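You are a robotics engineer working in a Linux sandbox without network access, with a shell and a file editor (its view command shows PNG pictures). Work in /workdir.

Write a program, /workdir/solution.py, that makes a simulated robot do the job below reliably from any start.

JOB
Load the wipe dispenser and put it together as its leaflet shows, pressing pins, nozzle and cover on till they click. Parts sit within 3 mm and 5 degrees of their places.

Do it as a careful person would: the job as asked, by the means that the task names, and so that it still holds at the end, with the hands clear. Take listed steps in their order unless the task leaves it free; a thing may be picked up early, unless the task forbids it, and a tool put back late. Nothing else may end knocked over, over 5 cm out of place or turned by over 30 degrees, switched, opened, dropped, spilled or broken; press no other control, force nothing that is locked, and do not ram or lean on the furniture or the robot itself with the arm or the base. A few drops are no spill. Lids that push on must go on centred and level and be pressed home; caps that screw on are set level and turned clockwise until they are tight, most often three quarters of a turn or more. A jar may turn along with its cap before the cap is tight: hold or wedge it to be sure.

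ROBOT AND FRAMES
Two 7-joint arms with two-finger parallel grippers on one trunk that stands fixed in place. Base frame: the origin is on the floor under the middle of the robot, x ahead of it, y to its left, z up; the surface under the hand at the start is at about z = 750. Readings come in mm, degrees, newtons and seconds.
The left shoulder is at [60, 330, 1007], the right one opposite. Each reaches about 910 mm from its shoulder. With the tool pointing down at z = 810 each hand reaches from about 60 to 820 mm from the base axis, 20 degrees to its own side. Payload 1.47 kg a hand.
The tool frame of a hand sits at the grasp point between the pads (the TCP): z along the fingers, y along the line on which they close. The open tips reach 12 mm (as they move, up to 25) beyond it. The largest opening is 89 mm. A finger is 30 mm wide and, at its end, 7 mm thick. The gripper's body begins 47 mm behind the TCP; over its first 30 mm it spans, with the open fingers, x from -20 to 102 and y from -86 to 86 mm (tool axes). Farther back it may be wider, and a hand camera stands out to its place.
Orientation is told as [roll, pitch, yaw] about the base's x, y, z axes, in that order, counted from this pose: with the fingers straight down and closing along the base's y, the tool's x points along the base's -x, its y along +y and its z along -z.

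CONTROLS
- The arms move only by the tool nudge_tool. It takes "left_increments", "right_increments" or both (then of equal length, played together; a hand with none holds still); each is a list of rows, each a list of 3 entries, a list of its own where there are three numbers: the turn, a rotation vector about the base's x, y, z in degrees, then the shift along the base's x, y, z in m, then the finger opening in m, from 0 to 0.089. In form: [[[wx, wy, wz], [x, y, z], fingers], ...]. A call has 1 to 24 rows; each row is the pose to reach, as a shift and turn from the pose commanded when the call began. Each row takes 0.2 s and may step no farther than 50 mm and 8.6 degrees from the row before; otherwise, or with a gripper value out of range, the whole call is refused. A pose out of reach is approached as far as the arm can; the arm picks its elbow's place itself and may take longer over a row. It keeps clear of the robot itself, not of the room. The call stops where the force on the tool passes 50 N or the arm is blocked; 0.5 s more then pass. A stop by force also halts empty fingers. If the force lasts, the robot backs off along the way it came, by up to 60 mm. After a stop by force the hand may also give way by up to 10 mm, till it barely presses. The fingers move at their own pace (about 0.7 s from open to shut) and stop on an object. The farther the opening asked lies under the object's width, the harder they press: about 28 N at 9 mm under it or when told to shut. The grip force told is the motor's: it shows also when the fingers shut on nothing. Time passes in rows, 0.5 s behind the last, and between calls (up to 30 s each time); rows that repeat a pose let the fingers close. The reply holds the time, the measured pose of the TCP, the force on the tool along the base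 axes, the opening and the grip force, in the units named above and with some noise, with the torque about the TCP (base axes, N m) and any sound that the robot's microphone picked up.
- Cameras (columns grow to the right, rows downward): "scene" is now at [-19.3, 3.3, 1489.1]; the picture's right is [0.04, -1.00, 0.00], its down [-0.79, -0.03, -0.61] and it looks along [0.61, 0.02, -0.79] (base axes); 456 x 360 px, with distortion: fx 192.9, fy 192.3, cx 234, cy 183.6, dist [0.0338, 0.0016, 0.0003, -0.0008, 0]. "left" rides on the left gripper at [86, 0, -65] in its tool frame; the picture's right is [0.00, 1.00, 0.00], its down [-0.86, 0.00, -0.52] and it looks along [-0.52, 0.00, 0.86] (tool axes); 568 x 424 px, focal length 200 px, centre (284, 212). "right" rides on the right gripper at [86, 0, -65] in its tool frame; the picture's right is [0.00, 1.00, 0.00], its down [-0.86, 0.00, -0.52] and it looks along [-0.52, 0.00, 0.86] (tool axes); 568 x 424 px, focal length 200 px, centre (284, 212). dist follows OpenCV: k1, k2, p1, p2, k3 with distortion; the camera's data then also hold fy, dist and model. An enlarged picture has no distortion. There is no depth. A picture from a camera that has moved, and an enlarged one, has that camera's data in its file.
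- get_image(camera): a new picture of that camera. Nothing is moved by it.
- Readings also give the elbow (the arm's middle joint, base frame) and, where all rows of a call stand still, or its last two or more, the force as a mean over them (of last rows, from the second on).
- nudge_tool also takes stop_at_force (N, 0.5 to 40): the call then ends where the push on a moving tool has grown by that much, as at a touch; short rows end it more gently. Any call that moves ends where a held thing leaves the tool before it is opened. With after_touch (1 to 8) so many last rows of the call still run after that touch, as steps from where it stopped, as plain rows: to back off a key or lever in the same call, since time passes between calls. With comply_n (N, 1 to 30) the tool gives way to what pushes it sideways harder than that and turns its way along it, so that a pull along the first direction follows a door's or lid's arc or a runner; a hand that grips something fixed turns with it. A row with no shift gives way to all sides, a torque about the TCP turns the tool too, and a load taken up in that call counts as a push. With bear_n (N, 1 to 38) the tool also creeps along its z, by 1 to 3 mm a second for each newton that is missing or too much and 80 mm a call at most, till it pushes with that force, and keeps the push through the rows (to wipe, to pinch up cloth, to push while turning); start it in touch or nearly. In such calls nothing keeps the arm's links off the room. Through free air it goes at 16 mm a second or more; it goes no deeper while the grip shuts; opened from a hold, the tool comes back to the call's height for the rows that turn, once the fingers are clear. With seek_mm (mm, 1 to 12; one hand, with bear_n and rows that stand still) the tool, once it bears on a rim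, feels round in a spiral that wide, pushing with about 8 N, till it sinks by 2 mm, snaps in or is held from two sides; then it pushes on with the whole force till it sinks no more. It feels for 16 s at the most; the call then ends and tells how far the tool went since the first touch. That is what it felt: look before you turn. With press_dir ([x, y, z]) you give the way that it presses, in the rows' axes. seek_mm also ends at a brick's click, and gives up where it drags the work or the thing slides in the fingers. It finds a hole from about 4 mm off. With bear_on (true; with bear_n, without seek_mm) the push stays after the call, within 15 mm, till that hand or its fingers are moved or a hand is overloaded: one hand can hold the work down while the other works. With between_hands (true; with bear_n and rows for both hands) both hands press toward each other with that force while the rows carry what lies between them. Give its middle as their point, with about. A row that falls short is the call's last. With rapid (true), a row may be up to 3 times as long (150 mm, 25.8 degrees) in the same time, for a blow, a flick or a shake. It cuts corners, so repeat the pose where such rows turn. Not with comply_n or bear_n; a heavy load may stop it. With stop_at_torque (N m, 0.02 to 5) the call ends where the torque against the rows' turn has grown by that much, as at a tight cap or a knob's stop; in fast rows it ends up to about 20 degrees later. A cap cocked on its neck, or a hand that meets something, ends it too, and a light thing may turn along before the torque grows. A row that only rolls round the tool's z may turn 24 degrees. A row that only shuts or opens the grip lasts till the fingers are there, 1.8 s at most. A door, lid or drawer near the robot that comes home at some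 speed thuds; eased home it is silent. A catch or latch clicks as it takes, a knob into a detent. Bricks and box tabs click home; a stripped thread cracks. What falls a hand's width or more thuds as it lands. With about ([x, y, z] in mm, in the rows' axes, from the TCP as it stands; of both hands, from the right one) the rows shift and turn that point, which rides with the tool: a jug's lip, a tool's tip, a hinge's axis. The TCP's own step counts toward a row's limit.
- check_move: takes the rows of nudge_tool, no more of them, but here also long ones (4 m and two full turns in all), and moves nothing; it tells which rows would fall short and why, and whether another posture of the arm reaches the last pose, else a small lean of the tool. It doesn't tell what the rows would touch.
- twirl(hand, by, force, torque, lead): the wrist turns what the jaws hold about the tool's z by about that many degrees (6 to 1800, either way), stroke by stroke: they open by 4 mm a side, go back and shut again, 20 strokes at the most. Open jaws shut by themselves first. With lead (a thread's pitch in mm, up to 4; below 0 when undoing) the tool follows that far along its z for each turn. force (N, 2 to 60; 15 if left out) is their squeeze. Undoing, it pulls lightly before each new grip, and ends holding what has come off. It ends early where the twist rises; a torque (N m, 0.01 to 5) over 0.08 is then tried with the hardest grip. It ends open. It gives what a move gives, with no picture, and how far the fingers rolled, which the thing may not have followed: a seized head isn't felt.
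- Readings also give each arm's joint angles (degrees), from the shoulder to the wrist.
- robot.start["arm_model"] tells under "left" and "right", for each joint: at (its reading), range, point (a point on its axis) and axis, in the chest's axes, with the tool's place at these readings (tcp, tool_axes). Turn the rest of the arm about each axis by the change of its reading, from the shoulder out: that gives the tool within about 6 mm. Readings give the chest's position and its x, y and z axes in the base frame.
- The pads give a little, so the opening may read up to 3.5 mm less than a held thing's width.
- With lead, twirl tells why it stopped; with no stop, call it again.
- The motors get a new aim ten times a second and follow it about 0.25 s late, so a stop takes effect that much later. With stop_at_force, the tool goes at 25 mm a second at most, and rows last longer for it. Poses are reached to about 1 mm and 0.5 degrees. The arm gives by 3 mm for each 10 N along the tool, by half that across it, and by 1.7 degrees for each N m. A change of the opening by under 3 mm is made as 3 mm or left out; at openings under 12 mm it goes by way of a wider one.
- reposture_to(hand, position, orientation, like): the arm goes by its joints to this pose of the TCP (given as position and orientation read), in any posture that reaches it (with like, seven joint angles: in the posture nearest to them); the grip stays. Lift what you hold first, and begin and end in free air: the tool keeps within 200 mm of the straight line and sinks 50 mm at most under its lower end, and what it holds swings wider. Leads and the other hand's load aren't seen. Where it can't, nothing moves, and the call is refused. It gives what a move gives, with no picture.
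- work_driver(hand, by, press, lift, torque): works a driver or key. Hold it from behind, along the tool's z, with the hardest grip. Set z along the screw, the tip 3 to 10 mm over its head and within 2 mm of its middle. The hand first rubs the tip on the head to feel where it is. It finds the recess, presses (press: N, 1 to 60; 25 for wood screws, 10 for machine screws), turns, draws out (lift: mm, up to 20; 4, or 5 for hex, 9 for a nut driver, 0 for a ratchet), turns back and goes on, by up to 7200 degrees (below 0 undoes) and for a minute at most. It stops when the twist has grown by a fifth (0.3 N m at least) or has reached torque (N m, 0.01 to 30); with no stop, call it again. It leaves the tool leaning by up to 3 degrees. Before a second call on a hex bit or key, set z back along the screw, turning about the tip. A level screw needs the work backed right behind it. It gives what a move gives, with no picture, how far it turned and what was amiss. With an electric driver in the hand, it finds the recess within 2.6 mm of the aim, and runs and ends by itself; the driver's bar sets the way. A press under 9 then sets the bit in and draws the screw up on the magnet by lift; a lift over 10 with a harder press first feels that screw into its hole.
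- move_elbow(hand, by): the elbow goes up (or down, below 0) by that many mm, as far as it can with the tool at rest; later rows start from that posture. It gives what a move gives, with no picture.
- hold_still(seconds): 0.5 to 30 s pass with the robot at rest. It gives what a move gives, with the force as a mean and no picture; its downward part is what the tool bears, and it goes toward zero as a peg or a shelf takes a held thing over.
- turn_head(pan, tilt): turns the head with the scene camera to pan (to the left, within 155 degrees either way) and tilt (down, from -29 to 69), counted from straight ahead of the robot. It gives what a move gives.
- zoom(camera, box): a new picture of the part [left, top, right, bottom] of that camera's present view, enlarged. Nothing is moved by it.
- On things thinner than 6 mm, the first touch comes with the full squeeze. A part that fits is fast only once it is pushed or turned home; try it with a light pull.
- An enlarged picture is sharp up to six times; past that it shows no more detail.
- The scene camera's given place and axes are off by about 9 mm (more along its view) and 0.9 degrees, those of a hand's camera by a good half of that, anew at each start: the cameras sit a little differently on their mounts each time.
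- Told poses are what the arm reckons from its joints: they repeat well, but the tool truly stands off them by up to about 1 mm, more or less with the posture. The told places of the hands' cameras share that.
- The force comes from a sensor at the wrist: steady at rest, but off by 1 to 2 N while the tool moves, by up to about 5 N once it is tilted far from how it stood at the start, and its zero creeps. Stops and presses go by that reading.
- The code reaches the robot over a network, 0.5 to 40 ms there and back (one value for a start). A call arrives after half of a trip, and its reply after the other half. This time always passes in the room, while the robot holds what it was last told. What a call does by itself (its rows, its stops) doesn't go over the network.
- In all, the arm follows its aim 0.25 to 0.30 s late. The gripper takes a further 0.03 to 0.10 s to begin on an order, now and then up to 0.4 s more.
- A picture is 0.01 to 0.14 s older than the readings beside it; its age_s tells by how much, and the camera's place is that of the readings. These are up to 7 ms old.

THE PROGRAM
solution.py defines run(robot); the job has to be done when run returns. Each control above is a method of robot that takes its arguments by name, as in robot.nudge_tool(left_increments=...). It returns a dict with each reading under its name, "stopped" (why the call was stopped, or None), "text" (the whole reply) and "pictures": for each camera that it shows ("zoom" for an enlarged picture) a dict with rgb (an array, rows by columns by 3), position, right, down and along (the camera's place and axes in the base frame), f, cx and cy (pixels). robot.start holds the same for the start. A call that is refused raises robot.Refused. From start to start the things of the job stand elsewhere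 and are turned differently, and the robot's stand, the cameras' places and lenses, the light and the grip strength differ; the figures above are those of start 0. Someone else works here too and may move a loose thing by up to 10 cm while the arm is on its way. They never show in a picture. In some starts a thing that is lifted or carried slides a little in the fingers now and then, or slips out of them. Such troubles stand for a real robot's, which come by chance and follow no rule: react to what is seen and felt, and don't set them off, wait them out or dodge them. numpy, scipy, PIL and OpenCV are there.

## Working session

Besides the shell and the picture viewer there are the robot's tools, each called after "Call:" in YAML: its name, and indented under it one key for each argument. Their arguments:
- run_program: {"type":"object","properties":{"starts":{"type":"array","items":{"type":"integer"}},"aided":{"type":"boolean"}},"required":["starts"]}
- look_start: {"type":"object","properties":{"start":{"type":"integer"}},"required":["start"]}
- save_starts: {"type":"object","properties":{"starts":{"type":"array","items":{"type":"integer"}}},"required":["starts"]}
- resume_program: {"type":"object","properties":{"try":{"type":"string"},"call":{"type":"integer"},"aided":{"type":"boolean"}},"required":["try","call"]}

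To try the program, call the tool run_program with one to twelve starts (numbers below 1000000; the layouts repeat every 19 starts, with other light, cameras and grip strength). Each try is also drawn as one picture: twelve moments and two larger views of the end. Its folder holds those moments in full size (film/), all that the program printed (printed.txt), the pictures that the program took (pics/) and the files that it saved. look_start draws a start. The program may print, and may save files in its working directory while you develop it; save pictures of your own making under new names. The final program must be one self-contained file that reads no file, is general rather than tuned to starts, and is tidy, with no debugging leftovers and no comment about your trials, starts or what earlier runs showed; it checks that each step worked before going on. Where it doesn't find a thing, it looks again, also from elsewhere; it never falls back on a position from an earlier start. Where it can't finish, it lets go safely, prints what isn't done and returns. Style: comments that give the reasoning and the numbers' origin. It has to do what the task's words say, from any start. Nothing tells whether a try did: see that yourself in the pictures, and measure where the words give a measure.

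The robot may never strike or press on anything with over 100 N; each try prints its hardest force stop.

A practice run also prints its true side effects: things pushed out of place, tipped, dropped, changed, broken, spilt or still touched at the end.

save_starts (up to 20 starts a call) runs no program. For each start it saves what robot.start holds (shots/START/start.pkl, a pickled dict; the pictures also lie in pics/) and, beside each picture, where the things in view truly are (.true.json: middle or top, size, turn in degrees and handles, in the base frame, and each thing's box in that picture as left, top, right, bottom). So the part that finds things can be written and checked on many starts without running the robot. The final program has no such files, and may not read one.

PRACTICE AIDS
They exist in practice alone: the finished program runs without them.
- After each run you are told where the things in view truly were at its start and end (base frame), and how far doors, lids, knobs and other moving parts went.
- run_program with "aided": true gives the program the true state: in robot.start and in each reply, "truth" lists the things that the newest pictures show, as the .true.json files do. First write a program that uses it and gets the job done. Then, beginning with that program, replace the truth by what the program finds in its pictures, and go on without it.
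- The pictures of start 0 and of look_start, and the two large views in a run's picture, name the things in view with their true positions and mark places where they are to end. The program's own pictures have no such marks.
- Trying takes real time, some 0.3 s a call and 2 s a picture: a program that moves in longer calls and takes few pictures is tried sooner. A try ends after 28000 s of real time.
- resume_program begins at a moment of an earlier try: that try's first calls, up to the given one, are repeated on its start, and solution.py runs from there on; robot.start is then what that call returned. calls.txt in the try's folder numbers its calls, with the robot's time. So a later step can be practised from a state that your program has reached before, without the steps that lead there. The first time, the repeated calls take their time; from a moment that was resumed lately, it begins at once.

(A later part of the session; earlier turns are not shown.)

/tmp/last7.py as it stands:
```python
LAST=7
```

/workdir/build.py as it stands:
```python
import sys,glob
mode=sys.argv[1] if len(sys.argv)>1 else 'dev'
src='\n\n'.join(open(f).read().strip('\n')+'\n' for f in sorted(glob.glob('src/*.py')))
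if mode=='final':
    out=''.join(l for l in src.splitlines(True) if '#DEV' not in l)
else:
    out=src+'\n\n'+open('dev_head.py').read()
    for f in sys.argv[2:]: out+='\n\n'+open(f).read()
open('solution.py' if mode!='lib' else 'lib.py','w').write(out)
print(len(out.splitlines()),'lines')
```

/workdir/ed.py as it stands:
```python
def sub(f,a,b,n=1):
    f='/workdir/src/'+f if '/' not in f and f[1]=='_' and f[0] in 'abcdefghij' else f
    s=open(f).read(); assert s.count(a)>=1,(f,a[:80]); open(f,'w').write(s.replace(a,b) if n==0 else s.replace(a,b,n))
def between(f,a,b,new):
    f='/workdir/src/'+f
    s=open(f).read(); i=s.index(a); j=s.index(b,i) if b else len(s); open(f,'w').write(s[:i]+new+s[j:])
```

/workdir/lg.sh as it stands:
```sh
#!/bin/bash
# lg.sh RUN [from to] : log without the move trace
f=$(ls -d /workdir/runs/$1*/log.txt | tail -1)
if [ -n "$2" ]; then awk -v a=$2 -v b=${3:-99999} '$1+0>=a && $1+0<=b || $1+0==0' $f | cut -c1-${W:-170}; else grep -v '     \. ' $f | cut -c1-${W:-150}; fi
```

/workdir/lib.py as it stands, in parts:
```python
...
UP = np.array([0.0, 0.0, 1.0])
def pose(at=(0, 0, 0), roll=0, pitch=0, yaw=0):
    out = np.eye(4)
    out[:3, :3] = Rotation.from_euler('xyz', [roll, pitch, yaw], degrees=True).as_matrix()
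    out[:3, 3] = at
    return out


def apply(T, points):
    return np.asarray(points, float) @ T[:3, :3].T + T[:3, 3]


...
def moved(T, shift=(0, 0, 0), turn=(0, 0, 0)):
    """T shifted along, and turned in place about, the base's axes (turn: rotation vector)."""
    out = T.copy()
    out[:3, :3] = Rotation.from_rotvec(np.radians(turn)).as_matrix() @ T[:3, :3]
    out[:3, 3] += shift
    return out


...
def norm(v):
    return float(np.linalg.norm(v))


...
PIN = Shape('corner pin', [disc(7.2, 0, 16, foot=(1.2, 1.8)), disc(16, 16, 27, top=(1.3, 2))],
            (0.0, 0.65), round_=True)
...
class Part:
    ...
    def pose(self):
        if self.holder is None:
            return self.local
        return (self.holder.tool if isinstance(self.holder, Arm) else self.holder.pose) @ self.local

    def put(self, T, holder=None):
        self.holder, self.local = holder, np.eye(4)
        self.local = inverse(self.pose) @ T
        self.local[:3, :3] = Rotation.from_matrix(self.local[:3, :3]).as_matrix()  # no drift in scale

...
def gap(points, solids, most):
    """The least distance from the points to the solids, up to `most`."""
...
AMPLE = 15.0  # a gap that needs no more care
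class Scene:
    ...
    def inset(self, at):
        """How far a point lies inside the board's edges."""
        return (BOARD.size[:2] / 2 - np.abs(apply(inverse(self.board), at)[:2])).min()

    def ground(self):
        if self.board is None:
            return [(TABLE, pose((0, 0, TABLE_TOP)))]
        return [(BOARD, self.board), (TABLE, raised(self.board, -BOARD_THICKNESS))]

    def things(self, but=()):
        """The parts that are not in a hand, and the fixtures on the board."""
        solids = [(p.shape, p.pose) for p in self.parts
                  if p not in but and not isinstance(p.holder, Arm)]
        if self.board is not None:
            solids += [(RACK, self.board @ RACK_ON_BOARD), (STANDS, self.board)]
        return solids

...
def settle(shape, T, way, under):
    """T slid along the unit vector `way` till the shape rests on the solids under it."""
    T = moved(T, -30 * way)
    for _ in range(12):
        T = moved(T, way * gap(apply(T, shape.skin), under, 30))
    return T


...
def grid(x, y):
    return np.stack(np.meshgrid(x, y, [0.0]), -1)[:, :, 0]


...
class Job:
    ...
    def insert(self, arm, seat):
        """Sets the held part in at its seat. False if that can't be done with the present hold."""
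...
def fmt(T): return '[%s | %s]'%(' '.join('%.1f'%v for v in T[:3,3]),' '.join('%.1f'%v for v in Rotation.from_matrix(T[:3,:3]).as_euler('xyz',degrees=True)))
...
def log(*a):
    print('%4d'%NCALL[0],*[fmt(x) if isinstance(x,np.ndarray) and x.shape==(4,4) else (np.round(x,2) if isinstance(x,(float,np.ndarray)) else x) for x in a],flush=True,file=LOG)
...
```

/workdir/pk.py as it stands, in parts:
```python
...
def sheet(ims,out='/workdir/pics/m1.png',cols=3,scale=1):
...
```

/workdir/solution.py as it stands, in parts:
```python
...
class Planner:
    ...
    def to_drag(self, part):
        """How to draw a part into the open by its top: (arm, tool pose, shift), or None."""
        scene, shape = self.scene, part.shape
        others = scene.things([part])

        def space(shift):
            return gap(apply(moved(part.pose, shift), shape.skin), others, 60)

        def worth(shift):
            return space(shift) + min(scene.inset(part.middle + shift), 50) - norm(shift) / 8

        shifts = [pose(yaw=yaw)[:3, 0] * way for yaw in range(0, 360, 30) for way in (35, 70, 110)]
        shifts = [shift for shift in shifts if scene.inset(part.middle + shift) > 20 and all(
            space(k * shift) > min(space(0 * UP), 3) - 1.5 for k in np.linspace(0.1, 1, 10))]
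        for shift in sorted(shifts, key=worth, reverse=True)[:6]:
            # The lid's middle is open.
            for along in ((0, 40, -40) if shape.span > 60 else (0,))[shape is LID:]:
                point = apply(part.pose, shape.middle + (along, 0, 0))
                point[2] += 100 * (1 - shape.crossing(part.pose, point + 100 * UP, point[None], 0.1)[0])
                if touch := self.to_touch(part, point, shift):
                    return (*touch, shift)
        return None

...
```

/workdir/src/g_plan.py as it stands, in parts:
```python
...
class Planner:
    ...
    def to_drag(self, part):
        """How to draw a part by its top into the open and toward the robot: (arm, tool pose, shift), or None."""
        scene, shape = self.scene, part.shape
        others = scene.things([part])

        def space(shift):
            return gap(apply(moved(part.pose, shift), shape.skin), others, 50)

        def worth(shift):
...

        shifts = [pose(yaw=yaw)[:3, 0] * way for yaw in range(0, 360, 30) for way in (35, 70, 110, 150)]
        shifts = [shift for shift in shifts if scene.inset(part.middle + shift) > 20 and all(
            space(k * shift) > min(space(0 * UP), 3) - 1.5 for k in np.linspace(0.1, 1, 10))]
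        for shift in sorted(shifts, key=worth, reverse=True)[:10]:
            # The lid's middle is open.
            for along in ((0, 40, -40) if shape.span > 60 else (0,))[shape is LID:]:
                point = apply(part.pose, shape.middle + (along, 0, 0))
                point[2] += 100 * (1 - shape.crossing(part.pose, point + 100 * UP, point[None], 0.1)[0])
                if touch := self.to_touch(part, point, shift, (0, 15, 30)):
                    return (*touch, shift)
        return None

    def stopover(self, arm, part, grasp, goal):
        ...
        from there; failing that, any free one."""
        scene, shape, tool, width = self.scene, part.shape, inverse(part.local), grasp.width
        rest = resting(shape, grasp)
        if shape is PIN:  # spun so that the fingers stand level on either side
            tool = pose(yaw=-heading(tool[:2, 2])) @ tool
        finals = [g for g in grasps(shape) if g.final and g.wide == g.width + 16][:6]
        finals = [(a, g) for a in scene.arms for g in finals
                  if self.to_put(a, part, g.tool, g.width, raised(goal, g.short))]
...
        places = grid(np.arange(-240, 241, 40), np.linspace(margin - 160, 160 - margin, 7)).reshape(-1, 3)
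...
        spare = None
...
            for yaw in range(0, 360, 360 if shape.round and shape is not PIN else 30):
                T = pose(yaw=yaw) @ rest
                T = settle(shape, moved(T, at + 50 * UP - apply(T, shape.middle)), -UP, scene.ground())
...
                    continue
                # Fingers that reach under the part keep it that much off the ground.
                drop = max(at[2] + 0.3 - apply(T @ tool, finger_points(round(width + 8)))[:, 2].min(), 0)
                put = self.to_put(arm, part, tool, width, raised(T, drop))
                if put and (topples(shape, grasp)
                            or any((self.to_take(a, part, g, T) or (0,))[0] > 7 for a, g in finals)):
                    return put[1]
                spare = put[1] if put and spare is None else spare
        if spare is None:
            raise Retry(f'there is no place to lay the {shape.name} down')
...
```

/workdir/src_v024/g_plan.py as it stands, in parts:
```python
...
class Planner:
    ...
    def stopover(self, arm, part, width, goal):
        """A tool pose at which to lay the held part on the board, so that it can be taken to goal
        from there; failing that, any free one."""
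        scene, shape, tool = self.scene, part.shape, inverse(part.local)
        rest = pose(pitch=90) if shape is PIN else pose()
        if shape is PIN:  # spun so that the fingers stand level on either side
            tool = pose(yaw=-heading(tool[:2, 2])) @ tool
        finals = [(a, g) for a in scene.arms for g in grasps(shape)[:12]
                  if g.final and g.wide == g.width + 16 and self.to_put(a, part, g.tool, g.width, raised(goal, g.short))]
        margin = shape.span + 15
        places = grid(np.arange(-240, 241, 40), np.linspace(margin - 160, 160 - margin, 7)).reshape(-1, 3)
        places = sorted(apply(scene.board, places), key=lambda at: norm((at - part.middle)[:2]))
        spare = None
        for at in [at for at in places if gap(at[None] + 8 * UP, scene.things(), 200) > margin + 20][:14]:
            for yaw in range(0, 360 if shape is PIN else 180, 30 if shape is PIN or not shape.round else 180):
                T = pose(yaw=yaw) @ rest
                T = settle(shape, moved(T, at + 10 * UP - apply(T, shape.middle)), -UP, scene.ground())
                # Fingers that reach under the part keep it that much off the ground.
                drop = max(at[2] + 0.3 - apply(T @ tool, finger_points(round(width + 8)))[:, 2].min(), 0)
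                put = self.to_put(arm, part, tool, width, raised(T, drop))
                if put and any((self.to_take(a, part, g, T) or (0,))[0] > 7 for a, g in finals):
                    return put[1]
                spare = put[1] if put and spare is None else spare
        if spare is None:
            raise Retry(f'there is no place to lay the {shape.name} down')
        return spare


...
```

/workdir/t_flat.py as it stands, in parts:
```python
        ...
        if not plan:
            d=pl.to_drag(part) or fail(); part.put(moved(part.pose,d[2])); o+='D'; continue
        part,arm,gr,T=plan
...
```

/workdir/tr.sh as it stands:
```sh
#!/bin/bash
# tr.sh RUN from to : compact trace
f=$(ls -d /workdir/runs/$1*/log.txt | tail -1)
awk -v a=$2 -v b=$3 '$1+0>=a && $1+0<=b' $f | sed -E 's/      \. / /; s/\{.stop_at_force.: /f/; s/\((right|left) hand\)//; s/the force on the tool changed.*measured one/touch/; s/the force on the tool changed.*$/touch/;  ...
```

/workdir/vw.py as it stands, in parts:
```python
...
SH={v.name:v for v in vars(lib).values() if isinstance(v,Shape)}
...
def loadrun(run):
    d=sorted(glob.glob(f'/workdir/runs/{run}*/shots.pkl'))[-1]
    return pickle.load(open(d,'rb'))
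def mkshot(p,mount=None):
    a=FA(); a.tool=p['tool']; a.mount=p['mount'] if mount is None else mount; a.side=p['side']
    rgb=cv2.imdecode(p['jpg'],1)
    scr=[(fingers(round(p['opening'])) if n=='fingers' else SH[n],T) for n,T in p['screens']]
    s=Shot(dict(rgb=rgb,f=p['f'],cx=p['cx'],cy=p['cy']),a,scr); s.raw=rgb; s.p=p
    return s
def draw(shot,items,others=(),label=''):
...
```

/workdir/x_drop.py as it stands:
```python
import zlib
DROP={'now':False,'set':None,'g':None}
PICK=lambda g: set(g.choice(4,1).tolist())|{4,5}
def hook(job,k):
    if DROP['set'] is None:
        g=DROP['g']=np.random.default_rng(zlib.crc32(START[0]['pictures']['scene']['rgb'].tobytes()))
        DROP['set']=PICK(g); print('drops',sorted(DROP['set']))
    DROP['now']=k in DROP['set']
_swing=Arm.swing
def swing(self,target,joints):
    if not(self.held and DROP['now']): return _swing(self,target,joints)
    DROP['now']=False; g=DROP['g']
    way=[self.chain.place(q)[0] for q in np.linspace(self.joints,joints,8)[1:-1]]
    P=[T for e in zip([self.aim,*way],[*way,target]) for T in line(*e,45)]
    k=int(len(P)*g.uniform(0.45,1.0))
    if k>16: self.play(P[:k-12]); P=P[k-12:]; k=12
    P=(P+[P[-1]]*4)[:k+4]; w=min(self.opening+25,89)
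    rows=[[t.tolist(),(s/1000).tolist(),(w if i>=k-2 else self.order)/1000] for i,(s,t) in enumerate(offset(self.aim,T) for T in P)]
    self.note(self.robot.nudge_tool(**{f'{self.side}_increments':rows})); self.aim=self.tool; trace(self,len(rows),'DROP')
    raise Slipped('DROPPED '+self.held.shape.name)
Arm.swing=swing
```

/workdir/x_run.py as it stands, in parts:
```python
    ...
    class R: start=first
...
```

```bash
cd /workdir && cat > /tmp/e5.py <<'EOF'
import sys; sys.path.insert(0,'/workdir')
from ed import *
between('g_plan.py',"        def worth(shift):","        shifts = [pose(yaw",'''        def worth(shift):
            """It is enough if one end gets free."""
            ends = apply(moved(part.pose, shift), shape.middle + np.outer((-0.4, 0.4), (shape.size[0], 0, 0)))
            return (max(gap(end[None], others, 80) for end in ends) + min(scene.inset(part.middle + shift), 40)
                    - norm(shift) / 8 - shift[0] / 4)

''')
sub('g_plan.py',"reverse=True)[:6]:","reverse=True)[:10]:")
between('g_plan.py',"        margin = shape.span + 15","                # Fingers that reach under",'''        things, margin = scene.things(), shape.span + 15
        places = grid(np.arange(-240, 241, 40), np.linspace(margin - 160, 160 - margin, 7)).reshape(-1, 3)
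        places = sorted(apply(scene.board, places), key=lambda at: (  # roomy ones first, then near ones
            -gap(at[None] + 8 * UP, things, margin + 20), norm((at - part.middle)[:2])))
        spare = None
        for at in places[:14]:
            for yaw in range(0, 360, 360 if shape.round and shape is not PIN else 30):
                T = pose(yaw=yaw) @ rest
                T = settle(shape, moved(T, at + 50 * UP - apply(T, shape.middle)), -UP, scene.ground())
                if gap(apply(T, shape.skin), things, AMPLE) < AMPLE:
                    continue
''')
EOF
python3 /tmp/e5.py; python3 build.py lib; export OMP_NUM_THREADS=1; (timeout 560 python3 t_flat.py 100 190 > /tmp/a.txt 2>&1 & timeout 560 python3 t_flat.py 200 290 > /tmp/b.txt 2>&1; wait); grep -h 'FAIL\|LOOP' /tmp/a.txt /tmp/b.txt
```

```text
2082 lines
 113 moisture pad [73. 79.  5.] [555. -40.] DDDDLOOP 10s
 119 moisture pad [33. 73.  5.] [605. 110.] DDDDLOOP 7s
 125 moisture pad [16. 88.  5.] [555.  60.] DDDDLOOP 10s
 128 wipe refill [97. 93.  8.] [455. -40.] DDDDLOOP 12s
 137 moisture pad [10. 78.  5.] [455. -40.] DDDDLOOP 13s
 138 side window [-4. 86.  2.] [605. 110.] DDl0>l0>LOOP 6s
 152 wipe refill [84. 81.  8.] [555.  10.] DDDDLOOP 8s
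 157 side window [67. 75.  2.] [605. 110.] DDDDLOOP 13s
 164 wipe refill [-59.  71.   8.] [555.  10.] DDDDLOOP 12s
 165 weight plate [26. 86.  7.] [605.  10.] DDDDLOOP 5s
 167 moisture pad [-81.  78.   5.] [505. -40.] DDDDLOOP 11s
 169 side window [-32.  84.   2.] [505.  10.] DDDDLOOP 7s
 186 side window [90. 78.  2.] [505. -40.] DDDDLOOP 7s
 202 side window [-7. 92.  2.] [555.  10.] DDDDLOOP 5s
 203 moisture pad [-68.  88.   5.] [605.  10.] DDDDLOOP 15s
 206 wipe refill [-42.  76.   8.] [405.  60.] DDDDLOOP 13s
 212 wipe refill [47. 90.  8.] [455. -40.] DDDDLOOP 12s
 214 side window [31. 87.  2.] [605. 110.] FAIL nograsp 7s
 218 wipe refill [-47.  92.   8.] [405.  10.] DDDDLOOP 14s
 222 side window [-61.  77.   2.] [605.  10.] DDDDLOOP 7s
 227 moisture pad [64. 83.  5.] [555. -40.] DDDDLOOP 10s
 233 moisture pad [-87.  97.   5.] [605. 110.] DDDDLOOP 7s
 236 wipe refill [ 2. 86.  8.] [455. -40.] DDDDLOOP 12s
 241 side window [ 5. 87.  2.] [605.  10.] FAIL nograsp 5s
 242 wipe refill [88. 90.  8.] [455. -40.] DDDDLOOP 11s
 248 wipe refill [68. 90.  8.] [555. -40.] DDDDLOOP 9s
 251 moisture pad [-46.  75.   5.] [455. -40.] DDDDLOOP 13s
 252 side window [41. 84.  2.] [605. 110.] FAIL nograsp 8s
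 254 wipe refill [-41.  77.   8.] [455.  10.] DDDDLOOP 12s
 258 side window [-68.  97.   2.] [555.  60.] DDDDLOOP 5s
 259 side window [-68.  73.   2.] [555.  10.] DDDDLOOP 6s
 269 moisture pad [-83.  74.   5.] [455. -40.] DDDDLOOP 12s
 271 side window [-22.  74.   2.] [605. 110.] FAIL nograsp 6s
 287 moisture pad [77. 79.  5.] [455.  10.] DDDDLOOP 11s
```

```bash
cd /workdir && cat > /tmp/d9.py <<'EOF'
import sys; sys.path.insert(0,'/workdir')
src=open('/workdir/t_flat.py').read()
src=src.replace("part.put(moved(part.pose,d[2])); o+='D'","part.put(moved(part.pose,d[2])); o+='D%s'%(d[2][:2].round())")
sys.argv=['x',sys.argv[1],str(int(sys.argv[1])+1)]
exec(src)
EOF
for s in 137 206 169 152; do OMP_NUM_THREADS=1 python3 /tmp/d9.py $s | grep D; done
```

```text
 137 moisture pad [10. 78.  5.] [455. -40.] D[ -0. -35.]D[  0. 110.]D[ -0. -35.]D[ 0. 35.]LOOP 11s
 206 wipe refill [-42.  76.   8.] [405.  60.] D[  -0. -150.]D[ 0. 35.]D[ -0. -35.]D[ 0. 35.]LOOP 11s
 169 side window [-32.  84.   2.] [505.  10.] D[ 0. 35.]D[ -0. -35.]D[ 0. 35.]D[ -0. -35.]LOOP 6s
 152 wipe refill [84. 81.  8.] [555.  10.] D[ -0. -35.]D[ 0. 35.]D[ -0. -35.]D[ 0. 35.]LOOP 8s
```

```bash
cd /workdir && python3 build.py dev x_run.py x_drop.py /tmp/last7.py && cat > sm.sh <<'EOF'
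#!/bin/bash
# sm.sh PREFIX : retries per run
for d in /workdir/runs/$1*/; do echo "== $(basename $d) $(tail -1 $d/printed.txt | cut -c1-90)"; grep 'RETRY\|swing refused\| drag \| hunt ' $d/log.txt | sed -E 's/ RETRY the / /; s/\[[^]]*\]//g; s/ +/ /g' | cut -c1-75 | head -${N:-14} | tr '\n' ';'; echo; done
EOF
chmod +x sm.sh
```

```text
2149 lines
```

Call:
run_program:
  starts: [57,58,60,63,69,73]
  aided: true

```text
start 57: the program ran to its end; ended at 462 s after 313 calls; force stops 0; side effects: none; picture: runs/027_start57/film.png
truly, at the start (base frame, mm): moisture pad middle [660.0, 225.0, 775.0], turned -90.0 degrees; wipe refill middle [567.0, 189.0, 770.0], turned 68.0 degrees; wipe refill middle [461.0, 248.0, 770.0], turned 91.0 degrees; weight plate middle [447.0, 62.0, 769.0], turned -80.0 degrees; side window middle [555.0, 376.0, 792.0], turned 0.0 degrees; side window middle [555.0, 336.0, 792.0], turned 0.0 degrees; dispenser lid middle [665.0, -280.0, 773.0], turned 127.0 degrees; corner pin middle [585.0, -122.0, 770.0], turned 21.0 degrees; corner pin middle [492.0, -208.0, 770.0], turned -105.0 degrees; corner pin middle [460.0, -155.0, 770.0], turned 113.0 degrees; corner pin middle [485.0, -95.0, 770.0], turned 27.0 degrees; nozzle middle [398.0, -121.0, 770.0], turned 172.0 degrees; nozzle cover middle [488.0, -286.0, 775.0], turned -179.0 degrees; dispenser case middle [600.0, 10.0, 798.0], turned -90.0 degrees; dispenser parts board middle [555.0, 10.0, 764.0], turned -90.0 degrees
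truly, at the end (base frame, mm): moisture pad middle [601.0, 10.0, 779.0], turned -90.0 degrees; wipe refill middle [600.0, 10.0, 792.0], turned -90.0 degrees; wipe refill middle [601.0, 10.0, 808.0], turned -90.0 degrees; weight plate middle [600.0, 10.0, 823.0], turned -90.0 degrees; side window middle [637.0, 10.0, 804.0], turned -90.0 degrees; side window middle [644.0, 219.0, 768.0], turned -42.0 degrees; dispenser lid middle [665.0, -280.0, 773.0], turned 127.0 degrees; corner pin middle [585.0, -124.0, 770.0], turned -69.0 degrees; corner pin middle [494.0, -208.0, 770.0], turned -15.0 degrees; corner pin middle [458.0, -156.0, 770.0], turned -157.0 degrees; corner pin middle [486.0, -97.0, 770.0], turned -63.0 degrees; nozzle middle [398.0, -121.0, 770.0], turned 172.0 degrees; nozzle cover middle [488.0, -286.0, 775.0], turned -179.0 degrees; dispenser leaflet middle [821.0, 50.0, 883.0], turned -90.0 degrees; dispenser case middle [600.0, 10.0, 798.0], turned -90.0 degrees; dispenser parts board middle [555.0, 10.0, 764.0], turned -90.0 degrees
drops [3, 4, 5]
FAILED at 5 Retry('the side window lies where the fingers do not fit')

start 58: the program ran to its end; ended at 452 s after 314 calls; force stops 0; side effects: none; picture: runs/027_start58/film.png
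truly, at the start (base frame, mm): moisture pad middle [660.0, 175.0, 775.0], turned -90.0 degrees; wipe refill middle [433.0, 149.0, 770.0], turned -85.0 degrees; wipe refill middle [450.0, 293.0, 770.0], turned 0.0 degrees; weight plate middle [477.0, -46.0, 769.0], turned -122.0 degrees; side window middle [555.0, 326.0, 792.0], turned 0.0 degrees; side window middle [555.0, 286.0, 792.0], turned 0.0 degrees; dispenser lid middle [671.0, -336.0, 773.0], turned -123.0 degrees; corner pin middle [460.0, 62.0, 770.0], turned 73.0 degrees; corner pin middle [442.0, -269.0, 770.0], turned -80.0 degrees; corner pin middle [583.0, -172.0, 770.0], turned 43.0 degrees; corner pin middle [506.0, -424.0, 770.0], turned -115.0 degrees; nozzle middle [403.0, -188.0, 770.0], turned -16.0 degrees; nozzle cover middle [426.0, -391.0, 775.0], turned 32.0 degrees; dispenser case middle [600.0, -40.0, 798.0], turned -90.0 degrees; dispenser parts board middle [555.0, -40.0, 764.0], turned -90.0 degrees
truly, at the end (base frame, mm): moisture pad middle [600.0, -40.0, 779.0], turned -90.0 degrees; wipe refill middle [601.0, -41.0, 792.0], turned -90.0 degrees; wipe refill middle [600.0, -40.0, 808.0], turned -90.0 degrees; weight plate middle [600.0, -40.0, 823.0], turned -90.0 degrees; side window middle [563.0, -40.0, 804.0], turned 90.0 degrees; side window middle [637.0, -40.0, 804.0], turned 90.0 degrees; dispenser lid middle [601.0, -40.0, 839.0], turned -90.0 degrees; corner pin middle [462.0, 62.0, 770.0], turned -17.0 degrees; corner pin middle [440.0, -270.0, 770.0], turned -170.0 degrees; corner pin middle [585.0, -173.0, 770.0], turned -47.0 degrees; corner pin middle [508.0, -425.0, 770.0], turned -25.0 degrees; nozzle middle [403.0, -188.0, 770.0], turned -16.0 degrees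; nozzle cover middle [426.0, -391.0, 775.0], turned 32.0 degrees
truly, parts that move: navy bottle lid turns from 0 (shut) to 150 (open) degrees: -0 at the start, -0 to -0 on the way, -0 at the end
drops [2, 4, 5]
DONE

start 60: the program ran to its end; ended at 570 s after 404 calls; force stops 0; side effects: wd window0 is still touched; picture: runs/027_start60/film.png
truly, at the start (base frame, mm): moisture pad middle [560.0, 175.0, 775.0], turned -90.0 degrees; wipe refill middle [335.0, 313.0, 770.0], turned 40.0 degrees; wipe refill middle [345.0, 130.0, 770.0], turned -14.0 degrees; weight plate middle [344.0, -142.0, 769.0], turned 24.0 degrees; side window middle [455.0, 326.0, 792.0], turned 0.0 degrees; side window middle [455.0, 286.0, 792.0], turned 0.0 degrees; dispenser lid middle [525.0, -242.0, 773.0], turned -95.0 degrees; corner pin middle [345.0, -27.0, 770.0], turned 129.0 degrees; corner pin middle [295.0, -355.0, 770.0], turned 85.0 degrees; corner pin middle [387.0, -233.0, 770.0], turned 117.0 degrees; corner pin middle [468.0, -408.0, 770.0], turned 119.0 degrees; nozzle middle [321.0, -253.0, 770.0], turned 146.0 degrees; nozzle cover middle [408.0, -405.0, 775.0], turned -128.0 degrees; dispenser case middle [500.0, -40.0, 798.0], turned -90.0 degrees; dispenser parts board middle [455.0, -40.0, 764.0], turned -90.0 degrees; wet wipe middle [728.0, -286.0, 759.0], its own corners [[740.0, -267.0, 756.0], [775.0, -245.0, 753.0], [680.0, -333.0, 772.0], [688.0, -345.0, 750.0]], 27% lying open
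truly, at the end (base frame, mm): moisture pad middle [500.0, -41.0, 779.0], turned -90.0 degrees; wipe refill middle [500.0, -40.0, 792.0], turned -90.0 degrees; wipe refill middle [500.0, -40.0, 808.0], turned -90.0 degrees; weight plate middle [500.0, -40.0, 823.0], turned 90.0 degrees; side window middle [508.0, 77.0, 921.0], turned -82.0 degrees; side window middle [536.0, -40.0, 804.0], turned -90.0 degrees; dispenser lid middle [525.0, -242.0, 773.0], turned -95.0 degrees; corner pin middle [344.0, -28.0, 770.0], turned -141.0 degrees; corner pin middle [326.0, 42.0, 770.0], turned 150.0 degrees; corner pin middle [385.0, -234.0, 770.0], turned -153.0 degrees; corner pin middle [466.0, -409.0, 770.0], turned -152.0 degrees; nozzle middle [321.0, -253.0, 770.0], turned 146.0 degrees; nozzle cover middle [408.0, -405.0, 775.0], turned -128.0 degrees; dispenser case middle [500.0, -40.0, 798.0], turned -90.0 degrees; dispenser parts board middle [455.0, -40.0, 764.0], turned -90.0 degrees; dispenser leaflet middle [721.0, 0.0, 883.0], turned -90.0 degrees
truly, parts that move: navy bottle lid turns from 0 (shut) to 150 (open) degrees: -0 at the start, -0 to -0 on the way, -0 at the end
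drops [2, 4, 5]
FAILED at 5 Retry('there is no place to lay the side window down')

start 63: the program ran to its end; ended at 418 s after 284 calls; force stops 0; side effects: none; picture: runs/027_start63/film.png
truly, at the start (base frame, mm): moisture pad middle [660.0, 175.0, 775.0], turned -90.0 degrees; wipe refill middle [560.0, 175.0, 770.0], turned -90.0 degrees; wipe refill middle [451.0, 75.0, 770.0], turned -158.0 degrees; weight plate middle [437.0, -77.0, 769.0], turned -153.0 degrees; side window middle [555.0, 326.0, 792.0], turned 0.0 degrees; side window middle [555.0, 286.0, 792.0], turned 0.0 degrees; dispenser lid middle [649.0, -365.0, 773.0], turned 178.0 degrees; corner pin middle [600.0, 88.0, 770.0], turned -54.0 degrees; corner pin middle [504.0, -196.0, 770.0], turned 148.0 degrees; corner pin middle [437.0, -239.0, 770.0], turned -33.0 degrees; corner pin middle [524.0, -372.0, 770.0], turned 94.0 degrees; nozzle middle [405.0, -186.0, 770.0], turned -147.0 degrees; nozzle cover middle [451.0, -357.0, 775.0], turned 82.0 degrees; dispenser case middle [600.0, -40.0, 798.0], turned -90.0 degrees; dispenser parts board middle [555.0, -40.0, 764.0], turned -90.0 degrees
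truly, at the end (base frame, mm): moisture pad middle [600.0, -40.0, 779.0], turned -90.0 degrees; wipe refill middle [600.0, -40.0, 792.0], turned -90.0 degrees; wipe refill middle [601.0, -40.0, 808.0], turned -90.0 degrees; weight plate middle [600.0, -40.0, 823.0], turned -90.0 degrees; side window middle [684.0, -4.0, 764.0], turned 96.0 degrees; side window middle [637.0, -40.0, 804.0], turned -90.0 degrees; dispenser lid middle [649.0, -365.0, 773.0], turned 178.0 degrees; corner pin middle [598.0, 87.0, 770.0], turned -144.0 degrees; corner pin middle [503.0, -198.0, 770.0], turned -122.0 degrees; corner pin middle [436.0, -241.0, 770.0], turned -122.0 degrees; corner pin middle [521.0, -372.0, 770.0], turned -176.0 degrees; nozzle middle [405.0, -186.0, 770.0], turned -147.0 degrees; nozzle cover middle [451.0, -357.0, 775.0], turned 82.0 degrees; dispenser case middle [600.0, -40.0, 798.0], turned -90.0 degrees; dispenser parts board middle [555.0, -40.0, 764.0], turned -90.0 degrees; dispenser leaflet middle [821.0, 0.0, 883.0], turned -90.0 degrees
drops [0, 4, 5]
FAILED at 5 Retry('the left arm fell short by 25 mm')

start 69: the program ran to its end; ended at 597 s after 420 calls; force stops 0; side effects: none; picture: runs/027_start69/film.png
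truly, at the start (base frame, mm): moisture pad middle [660.0, 225.0, 775.0], turned -90.0 degrees; wipe refill middle [529.0, 148.0, 770.0], turned 9.0 degrees; wipe refill middle [451.0, 258.0, 770.0], turned 8.0 degrees; weight plate middle [414.0, 14.0, 769.0], turned -121.0 degrees; side window middle [555.0, 376.0, 792.0], turned 0.0 degrees; side window middle [555.0, 336.0, 792.0], turned 0.0 degrees; dispenser lid middle [669.0, -269.0, 770.0], turned 167.0 degrees; corner pin middle [502.0, -344.0, 770.0], turned 1.0 degrees; corner pin middle [435.0, -144.0, 770.0], turned -3.0 degrees; corner pin middle [405.0, -84.0, 770.0], turned -38.0 degrees; corner pin middle [480.0, -207.0, 770.0], turned 27.0 degrees; nozzle middle [490.0, -111.0, 770.0], turned -31.0 degrees; nozzle cover middle [443.0, -308.0, 775.0], turned -115.0 degrees; dispenser case middle [600.0, 10.0, 798.0], turned -90.0 degrees; dispenser parts board middle [555.0, 10.0, 764.0], turned -90.0 degrees
truly, at the end (base frame, mm): moisture pad middle [600.0, 10.0, 779.0], turned 90.0 degrees; wipe refill middle [600.0, 10.0, 808.0], turned 90.0 degrees; wipe refill middle [600.0, 11.0, 792.0], turned -90.0 degrees; weight plate middle [601.0, 10.0, 823.0], turned -90.0 degrees; side window middle [637.0, 10.0, 804.0], turned -90.0 degrees; side window middle [564.0, 10.0, 804.0], turned -90.0 degrees; dispenser lid middle [600.0, 10.0, 839.0], turned -90.0 degrees; corner pin middle [502.0, -346.0, 770.0], turned -88.0 degrees; corner pin middle [435.0, -147.0, 770.0], turned -92.0 degrees; corner pin middle [641.0, -151.0, 770.0], turned 150.0 degrees; corner pin middle [481.0, -209.0, 770.0], turned -62.0 degrees; nozzle middle [490.0, -111.0, 770.0], turned -31.0 degrees; nozzle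 cover middle [443.0, -308.0, 775.0], turned -115.0 degrees
truly, parts that move: navy bottle lid turns from 0 (shut) to 150 (open) degrees: -0 at the start, -0 to -0 on the way, -0 at the end
drops [2, 4, 5]
DONE

start 73: the program ran to its end; ended at 597 s after 406 calls; force stops 0; side effects: none; picture: runs/027_start73/film.png
truly, at the start (base frame, mm): moisture pad middle [510.0, 275.0, 775.0], turned -90.0 degrees; wipe refill middle [410.0, 248.0, 770.0], turned 114.0 degrees; wipe refill middle [277.0, 350.0, 770.0], turned 51.0 degrees; weight plate middle [269.0, 70.0, 769.0], turned -71.0 degrees; side window middle [405.0, 426.0, 792.0], turned 0.0 degrees; side window middle [405.0, 386.0, 792.0], turned 0.0 degrees; dispenser lid middle [505.0, -248.0, 773.0], turned 127.0 degrees; corner pin middle [342.0, 146.0, 770.0], turned 141.0 degrees; corner pin middle [249.0, -59.0, 770.0], turned 107.0 degrees; corner pin middle [396.0, -274.0, 770.0], turned -23.0 degrees; corner pin middle [430.0, -51.0, 770.0], turned -120.0 degrees; nozzle middle [330.0, -79.0, 770.0], turned -113.0 degrees; nozzle cover middle [280.0, -154.0, 775.0], turned 114.0 degrees; dispenser case middle [450.0, 60.0, 798.0], turned -90.0 degrees; dispenser parts board middle [405.0, 60.0, 764.0], turned -90.0 degrees; dispenser leaflet middle [671.0, 100.0, 883.0], turned -90.0 degrees
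truly, at the end (base frame, mm): moisture pad middle [450.0, 60.0, 779.0], turned 90.0 degrees; wipe refill middle [451.0, 59.0, 792.0], turned -90.0 degrees; wipe refill middle [450.0, 60.0, 808.0], turned -90.0 degrees; weight plate middle [450.0, 60.0, 823.0], turned 90.0 degrees; side window middle [487.0, 60.0, 804.0], turned -90.0 degrees; side window middle [414.0, 60.0, 804.0], turned 90.0 degrees; dispenser lid middle [451.0, 60.0, 839.0], turned -90.0 degrees; corner pin middle [340.0, 145.0, 770.0], turned -129.0 degrees; corner pin middle [491.0, -101.0, 770.0], turned 0.0 degrees; corner pin middle [395.0, -276.0, 770.0], turned -113.0 degrees; nozzle middle [330.0, -79.0, 770.0], turned -113.0 degrees; nozzle cover middle [280.0, -154.0, 775.0], turned 114.0 degrees; dispenser case middle [450.0, 60.0, 798.0], turned -90.0 degrees; dispenser parts board middle [405.0, 60.0, 764.0], turned -90.0 degrees
truly, parts that move: navy bottle lid turns from 0 (shut) to 150 (open) degrees: -0 at the start, -0 to -0 on the way, -0 at the end
drops [0, 4, 5]
DONE
```

```bash
cd /workdir; N=16 ./sm.sh 027_; echo; ./lg.sh 027_start57 | sed -n '/STATE 5/,$p' | grep -v '^ *File\|^    [ a-z~^]' | head -16 | cut -c1-120;  echo; ./lg.sh 027_start60 | sed -n '/STATE 5/,$p' | grep -v '^ *File\|^    [ a-z~^]' | head -16 | cut -c1-120; echo; ./lg.sh 027_start63 | sed -n '/STATE 5/,$p' | grep -v '^ *File\|^    [ a-z~^]\|^left\|^right\|^chest\|^head' | head -20 | cut -c1-120
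```

```text
== 027_start57 FAILED at 5 Retry('the side window lies where the fingers do not fit')
 108 wipe refill is not where it was; 146 RETRY DROPPED weight plate; 184 RETRY DROPPED side window; 197 hunt side window 0.98 3; 219 drag side window ; 226 side window lies where the fingers do not fit; 244 RETRY DROPPED side window; 276 side window slipped out of the fingers; 292 side window slipped out of the fingers; 298 side window lies where the fingers do not fit; 303 side window lies where the fingers do not fit; 308 side window lies where the fingers do not fit; 313 side window lies where the fingers do not fit;
== 027_start58 DONE
 119 RETRY DROPPED wipe refill; 177 RETRY DROPPED side window; 191 hunt side window 0.98 3; 229 RETRY DROPPED side window; 285 side window does not sit right;
== 027_start60 FAILED at 5 Retry('there is no place to lay the side window down')
 139 RETRY DROPPED wipe refill; 152 hunt wipe refill None 0.0 3; 206 hunt wipe refill None 0.0 3; 215 hunt wipe refill None 0.0 3; 224 hunt wipe refill None 0.0 3; 224 RETRY no wipe refill is to be seen; 277 hunt wipe refill 1.0 3; 332 side window slipped out of the fingers; 349 RETRY DROPPED side window; 390 RETRY there is no place to lay the side window down; 392 RETRY there is no place to lay the side window down; 394 RETRY there is no place to lay the side window down; 396 RETRY there is no place to lay the side window down; 398 RETRY there is no place to lay the side window down; 400 RETRY there is no place to lay the side window down; 402 RETRY there is no place to lay the side window down;
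== 027_start63 FAILED at 5 Retry('the left arm fell short by 25 mm')
 70 RETRY DROPPED moisture pad; 87 hunt moisture pad 0.94 3; 190 RETRY DROPPED side window; 232 RETRY DROPPED side window; 240 drag side window ; 246 side window lies where the fingers do not fit; 247 RETRY no free way for the right arm; 257 side window is not where it was; 270 side window is not where it was; 272 left arm fell short by 28 mm; 282 side window is not where it was; 284 left arm fell short by 25 mm;
== 027_start69 DONE
 90 swing refused ; 155 RETRY DROPPED wipe refill; 235 RETRY DROPPED side window; 279 RETRY DROPPED side window; 294 fingers missed the side window; 308 fingers missed the side window; 339 side window slipped out of the fingers; 388 side window does not sit right;
== 027_start73 DONE
 103 RETRY DROPPED moisture pad; 117 hunt moisture pad 0.99 3; 171 wipe refill slipped out of the fingers; 231 RETRY DROPPED side window; 244 hunt side window 0.95 3; 266 drag side window ; 273 side window lies where the fingers do not fit; 285 fingers missed the side window; 303 RETRY DROPPED side window; 325 side window slipped out of the fingers;

 219 STATE 5
 219 drag side window [651.5 112.2 761.8 | -18.9 -0.5 123.4] [-75.  129.9   0. ]
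 222 far [651.5 111.5 762.0 | -19.4 0.2 123.6] 0.97
 226 RETRY the side window lies where the fingers do not fit
 231 slot [551.1 339.1 761.8 | 0.0 0.0 -0.1] 0.0
 232 slot [551.6 371.6 761.8 | -0.0 -0.0 0.0] 0.33
 232 spot side window [651.1 90.5 763.6 | 90.0 -0.1 163.2] 0.97
 232 found side window [651.1 90.5 763.6 | 90.0 -0.1 163.2]
 232 pick side window left [659.7 118.7 784.1 | -0.1 0.0 -106.8] 55 71 None
 235 far [651.2 90.7 763.6 | 90.1 -0.1 163.2] 0.97
 237 near [651.1 90.7 763.6 | 90.3 -0.0 163.2] 0.99
 240 gripped 54.7 27.7 [ 0.08  0.05 -0.56]
 242 in hand [-0.17  0.33 -0.02] [ 0.01 -0.25 -0.1 ] 0.95
 244 RETRY DROPPED side window
 249 slot [546.4 336.1 761.8 | -0.1 -0.3 -0.1] 0.3
 250 slot [553.6 369.0 761.8 | 0.0 0.0 -0.1] 0.0

 378 STATE 5
 378 pick side window right [505.6 91.4 784.0 | -0.0 0.0 -81.4] 59 75 None
 383 far [477.9 73.4 764.3 | 90.0 -0.3 98.6] 0.98
 385 near [477.9 73.4 764.1 | 90.0 -0.4 98.6] 1.0
 388 gripped 59.1 28.1 [-0.44 -0.07  0.33]
 390 in hand [ 0.3   0.01 -0.26] [ 0.05 -0.02  0.03] 0.98
 390 RETRY there is no place to lay the side window down
 392 in hand [ 0.31 -0.02 -0.26] [ 0.09 -0.    0.04] 0.98
 392 RETRY there is no place to lay the side window down
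 394 in hand [ 0.32 -0.02 -0.29] [0.07 0.   0.02] 0.98
 394 RETRY there is no place to lay the side window down
 396 in hand [ 0.31 -0.02 -0.27] [0.09 0.01 0.03] 0.98
 396 RETRY there is no place to lay the side window down
 398 in hand [ 0.31 -0.03 -0.27] [0.08 0.01 0.03] 0.98
 398 RETRY there is no place to lay the side window down
 400 in hand [ 0.31 -0.02 -0.27] [0.08 0.01 0.03] 0.98

 220 STATE 5
 220 pick side window left [560.5 201.5 787.3 | 0.1 44.8 126.6] 55 71 26
 223 far [563.0 198.0 764.1 | 90.1 0.1 36.5] 0.98
 225 near [563.1 197.8 763.8 | 89.9 0.0 36.5] 1.0
 228 gripped 54.8 27.7 [ 0.03 -0.42 -1.42]
 232 RETRY DROPPED side window
 239 in case [-1.8 -31.6 12.0 | -0.0 -0.0 -0.6] 0.31
 240 spot side window [654.3 -38.8 763.5 | 90.0 0.0 94.9] 0.92
 240 found side window [654.3 -38.8 763.5 | 90.0 0.0 94.9]
 240 drag side window [654.3 -38.8 763.5 | 90.0 0.0 94.9] [ 0. 35.  0.]
 242 far [654.4 -37.9 763.4 | 90.0 0.0 94.8] 0.93
 246 RETRY the side window lies where the fingers do not fit
 247 RETRY no free way for the right arm
 252 spot side window [715.3 -4.4 763.7 | 90.0 0.0 -85.5] 1.0
 252 found side window [715.3 -4.4 763.7 | 90.0 0.0 -85.5]
 252 pick side window right [685.9 -6.7 784.2 | 0.0 -0.0 4.5] 55 71 None
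 255 far [713.1 -3.7 763.5 | 90.0 -0.0 -85.2] 0.94
 257 near [713.3 -3.6 763.2 | 90.0 -0.0 -85.2] 0.0
 257 RETRY the side window is not where it was
 263 in case [3.2 -40.4 12.0 | 0.0 -0.0 -0.1] 0.1
```

```bash
cd /workdir && W=130 ./tr.sh 027_start57 262 292 | grep -v 'slot\|spot\|found\|in case' | cut -c1-135 | head -34; echo; W=130 ./tr.sh 027_start69 286 339 | grep 'pick\|near\|gripped\|RETRY\|in hand\|touch at\|left the' ; echo;  W=130 ./tr.sh 027_start73 274 325 | grep 'pick\|near\|gripped\|RETRY\|in hand\|touch at\|left the'
```

```text
 262 l 4 [541.4 170.2 813.8 | 0.1 -0.2 179.5] F [0.23 0.13 0.14] w 59.5 27.8 
 263 l 10 f3.0} [541.4 170.2 783.9 | 0.1 -0.2 179.5] F [0.4 0. 0.2] w 59.3 27.6 
 264 l 4 [541.4 170.2 783.8 | 0.1 -0.2 179.5] F [ 0.38 -0.09 0.43] w 67.2 0.1 
 265 l 7 [541.1 170.6 853.7 | 0.1 -0.2 179.5] F [0.28 0.32 0.55] w 67.2 0.1 
 265 staged [555.4 140.3 763.8 | 90.0 0.0 179.8]
 265 pick side window left [555.6 203.9 787.1 | -0.0 45.0 89.8] 55 71 26
 266 l 3 [541.4 170.6 859.7 | 0.1 -0.2 179.5] F [0.43 0.12 0.39] w 71.3 0.0 
 267 l 0 reposture [556.3 274.9 859.9 | 0.0 45.0 89.7] F [ 0.5 -0.2 0.2] w 71.3 0.0 
 268 l 3 [556.4 274.9 857.8 | 0.1 45.0 89.8] F [ 0.36 -0.14 0.44] w 71.3 0.0 
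 269 far [555.0 141.1 763.7 | 90.1 -0.0 179.8] 0.97
 270 l 4 [555.2 224.4 806.2 | 0.0 45.0 89.7] F [ 0.56 -0.4 0.11] w 71.3 0.1 
 271 near [554.9 141.1 763.8 | 90.1 -0.0 179.8] 0.98
 272 l 3 [555.4 218.5 801.1 | 0.1 45.0 89.7] F [ 0.3 -0.18 0.51] w 71.3 0.1 
 273 l 7 f4.0} [555.2 204.4 786.6 | 0.1 45.0 89.7] F [0.3 0.2 0.3] w 71.3 0.2 
 274 l 4 [555.4 205.2 787.9 | 0.0 45.0 89.7] F [-0.22 0.29 2.59] w 54.5 28.2 
 274 gripped 54.5 28.2 [-0.28 -0.45 -0.94]
 275 l 6 [555.3 205.0 827.0 | 0.0 45.0 89.7] F [ 0.35 -0.25 0.06] w 54.5 27.8 
 276 l 5 [555.2 204.9 940.6 | -0.2 45.1 89.9] F [ 0.14 -0.17 0.88] w 0.0 22.4 stop 5 : the held thing left the tool heard: thud
 276 RETRY the side window slipped out of the fingers
 277 l 1 [555.2 204.6 940.6 | -0.2 45.1 89.9] F [ 0.54 -0.08 0.44] w 0.0 22.7 
 278 l 0 reposture [619.5 200.2 960.0 | -0.0 12.0 25.0] F [0.3 0. 0.1] w 0.0 22.5 
 279 l 3 [619.4 200.1 960.2 | 0.0 11.9 25.1] F [0.29 0.04 0.21] w 0.0 22.8 
 282 pick side window left [566.9 234.9 787.2 | 0.0 45.0 51.9] 55 71 26
 283 l 8 [610.4 290.6 858.0 | 0.0 44.8 51.8] F [-0.01 -0.08 0.18] w 71.3 0.1 
 284 far [527.2 184.8 763.8 | 90.1 -0.0 142.1] 0.97
 285 l 4 [578.1 250.2 806.7 | 0.1 45.4 52.0] F [ 0.28 -0.26 -0.24] w 71.3 0.0 
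 286 near [527.0 184.7 763.6 | 90.3 -0.0 142.0] 1.0
 287 l 3 [575.1 246.4 801.4 | 0.1 45.4 52.0] F [ 0.09 -0.02 0.04] w 71.3 0.0 
 288 l 7 f4.0} [566.3 235.1 786.5 | 0.1 45.4 52.0] F [-0.1 -0.2 0.3] w 71.3 0.0 
 289 l 4 [566.7 235.5 788.0 | 0.0 45.3 52.0] F [0.42 0.16 3.32] w 54.5 27.7 
 289 gripped 54.5 27.7 [-0.51 -0.52 -1.32]
 290 l 6 [566.3 234.9 826.5 | 0.0 45.3 52.0] F [ 0.08 -0.22 0.04] w 54.5 27.9 
 291 l 4 [566.2 235.0 899.8 | 0.0 45.3 52.0] F [-0.08 -0.21 0.59] w 54.5 27.8 
 292 l 0 reposture [613.1 210.6 883.2 | -0.3 -8.4 37.5] F [-0.1 -3.4 0.4] w 0.0 14.0 stopped : the held thing left the tool

 290 near [565.2 129.9 763.4 | 90.2 -0.1 159.0] 0.99
 293 gripped 0.0 23.0 [-0.65 -0.66 -2.71]
 294 RETRY the fingers missed the side window
 300 pick side window left [602.2 172.1 787.2 | 0.0 45.0 53.5] 55 71 26
 304 near [564.0 120.4 763.6 | 90.2 -0.1 143.3] 1.0
 307 l 4 [602.6 173.5 789.3 | 0.0 45.3 53.3] F [-0.62 0.77 3.3 ] w 0.0 22.5 stop 2 : the held thing left the tool
 307 gripped 0.0 22.5 [-0.5 -2.06 -2.65]
 308 RETRY the fingers missed the side window
 313 pick side window left [586.5 152.6 784.4 | 0.0 -0.0 -125.1] 55 71 None
 318 near [561.2 116.7 763.4 | 90.4 -0.0 144.9] 1.0
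 321 gripped 55.1 27.6 [ 0.39 -0.11 -0.27]
 323 in hand [-0.34 0.12 0.27] [ 0.08 -0.25 -0.35] 0.98
 329 pick side window left [554.2 204.2 787.3 | 0.0 45.0 90.1] 55 71 26
 335 near [554.5 140.1 764.1 | 90.1 -0.0 -179.8] 0.99
 338 gripped 54.8 28.3 [-0.28 -0.03 -0.72]
 339 l 6 [554.3 203.8 827.8 | 0.0 44.9 90.3] F [-0.3 0.2 0.7] w 4.1 3.7 stop 5 : the held thing left the tool
 339 RETRY the side window slipped out of the fingers

 277 pick side window left [543.2 113.8 784.2 | 0.0 0.0 14.1] 59 75 None
 281 near [521.7 138.8 765.0 | 90.1 0.0 14.1] 1.0
 284 l 4 [544.3 113.2 790.4 | 0.0 -0.3 14.0] F [-1.29 0.45 4.15] w 0.0 21.8 stop 3 : the held thing left the tool
 284 gripped 0.0 21.8 [-1.82 0.34 -5.69]
 285 RETRY the fingers missed the side window
 288 pick side window right [543.1 118.9 784.3 | -0.0 -0.0 13.8] 59 75 None
 295 near [522.6 143.9 765.6 | 90.1 0.0 14.2] 1.0
 298 gripped 59.1 28.1 [-0.15 0.1 -0.47]
 300 in hand [-0.26 0.01 0.2 ] [-0.43 0.21 0.25] 0.58
 303 RETRY DROPPED side window
 311 pick side window right [446.5 188.7 784.3 | 0.0 0.0 -107.2] 59 75 None
 318 near [423.3 210.9 765.2 | 89.9 -0.4 73.2] 0.99
 321 gripped 59.5 27.9 [ 0.11 0.05 -0.08]
 323 in hand [-0.03 -0.07 0.08] [ 0.14 -0.08 -0.31] 0.97
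 325 r 0 reposture [403.1 213.8 859.8 | -0.0 -0.1 -165.4] F [-0.3 0.1 -0.4] w 0.0 22.1 stopped : the held thing left the tool
 325 RETRY the side window slipped out of the fingers
```

```bash
cd /workdir && Q=1 ./tr.sh 027_start63 270 272 | cut -c1-260 | grep -v '^[a-z]*_\|^chest\|^head\|^left j\|^right ' | head; Q=1 ./tr.sh 027_start63 245 247| cut -c1-160; python3 build.py lib; cat > hv.py <<'EOF'
from vw import *
# hv.py RUN idx,idx : the shots of hunts
ims=[]
for a in sys.argv[1:]:
    run,ks=a.split(':'); R=loadrun(run)
    for k in map(int,ks.split(',')):
        h=R['hunts'][k]
        tr=[x for x in R['shots'][h['shots'][0]]['truth'] or [] if h['shape'] in x['name']]
        print(h['call'],h['shape'],h['point'].round(),h['T'] is not None and fmt(h['T']),round(h['share'],2),[(np.round(x['centre']).tolist(),x['tilt']) for x in tr])
        for n in h['shots']:
            s=mkshot(R['shots'][n]); ims.append(draw(s,[(SH[h['shape']],h['T'])] if h['T'] is not None else [],label='%s c%d'%(run[-2:],R['shots'][n]['call'])))
sheet(ims,cols=3,scale=0.8)
EOF
OMP_NUM_THREADS=1 python3 hv.py 027_start60:0,4 027_start57:0
```

```text
 270 near [654.6 -7.0 764.1 | 90.0 -0.0 95.4] 0.0
 270 RETRY the side window is not where it was
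 271 l 9 [683.5 -4.0 912.9 | -0.1 -0.1 5.5] F [0.2 0.1 0.1] w 71.2 0.1 q [28, 66, 2, 23, -2, 90, -146] 
 272 l 4 [630.4 24.7 912.2 | 0.0 0.0 5.5] F [-0.07 0.23 0.03] w 71.2 0.1 q [28, 38, 0, 72, 0, 70, -146] 
 272 time_s: 402.1
 272 RETRY the left arm fell short by 28 mm
 245 r 7 {'bear_n': 4, 'press_dir': [0, 0, -1]} [684.5 -1.8 789.0 | 0.0 -0.0 0.0] F [-0.2 -1.6 4.3] w 0.0 22.2 q [27, 62, 2, 50, -2, 67, -152] 
 246 r 7 [684.2 -1.7 857.2 | 0.1 0.1 -0.0] F [-0.02 -0.11 0.05] w 0.0 22.5 q [26, 59, 3, 45, -2, 76, -151] 
 246 RETRY the side window lies where the fingers do not fit
 247 r 6 [682.0 -1.8 932.1 | 0.3 -0.3 -0.0] F [-0.2 0. -0.3] w 0.0 22.4 q [27, 65, 2, 23, -2, 92, -152] 
 247 RETRY no free way for the right arm
2082 lines
152 wipe refill [476. -30. 797.] False 0.0 [([500.0, -40.0, 792.0], 0), ([418.0, 64.0, 808.0], 40)]
277 wipe refill [425.  60. 797.] [420.7 59.4 801.8 | -0.5 -39.7 -51.8] 1.0 [([500.0, -40.0, 792.0], 0), ([418.0, 64.0, 808.0], 40)]
197 side window [636.  50. 797.] [651.5 112.2 761.8 | -18.9 -0.5 123.4] 0.98 [([555.0, 375.0, 792.0], 0), ([643.0, 106.0, 790.0], 19)]
```

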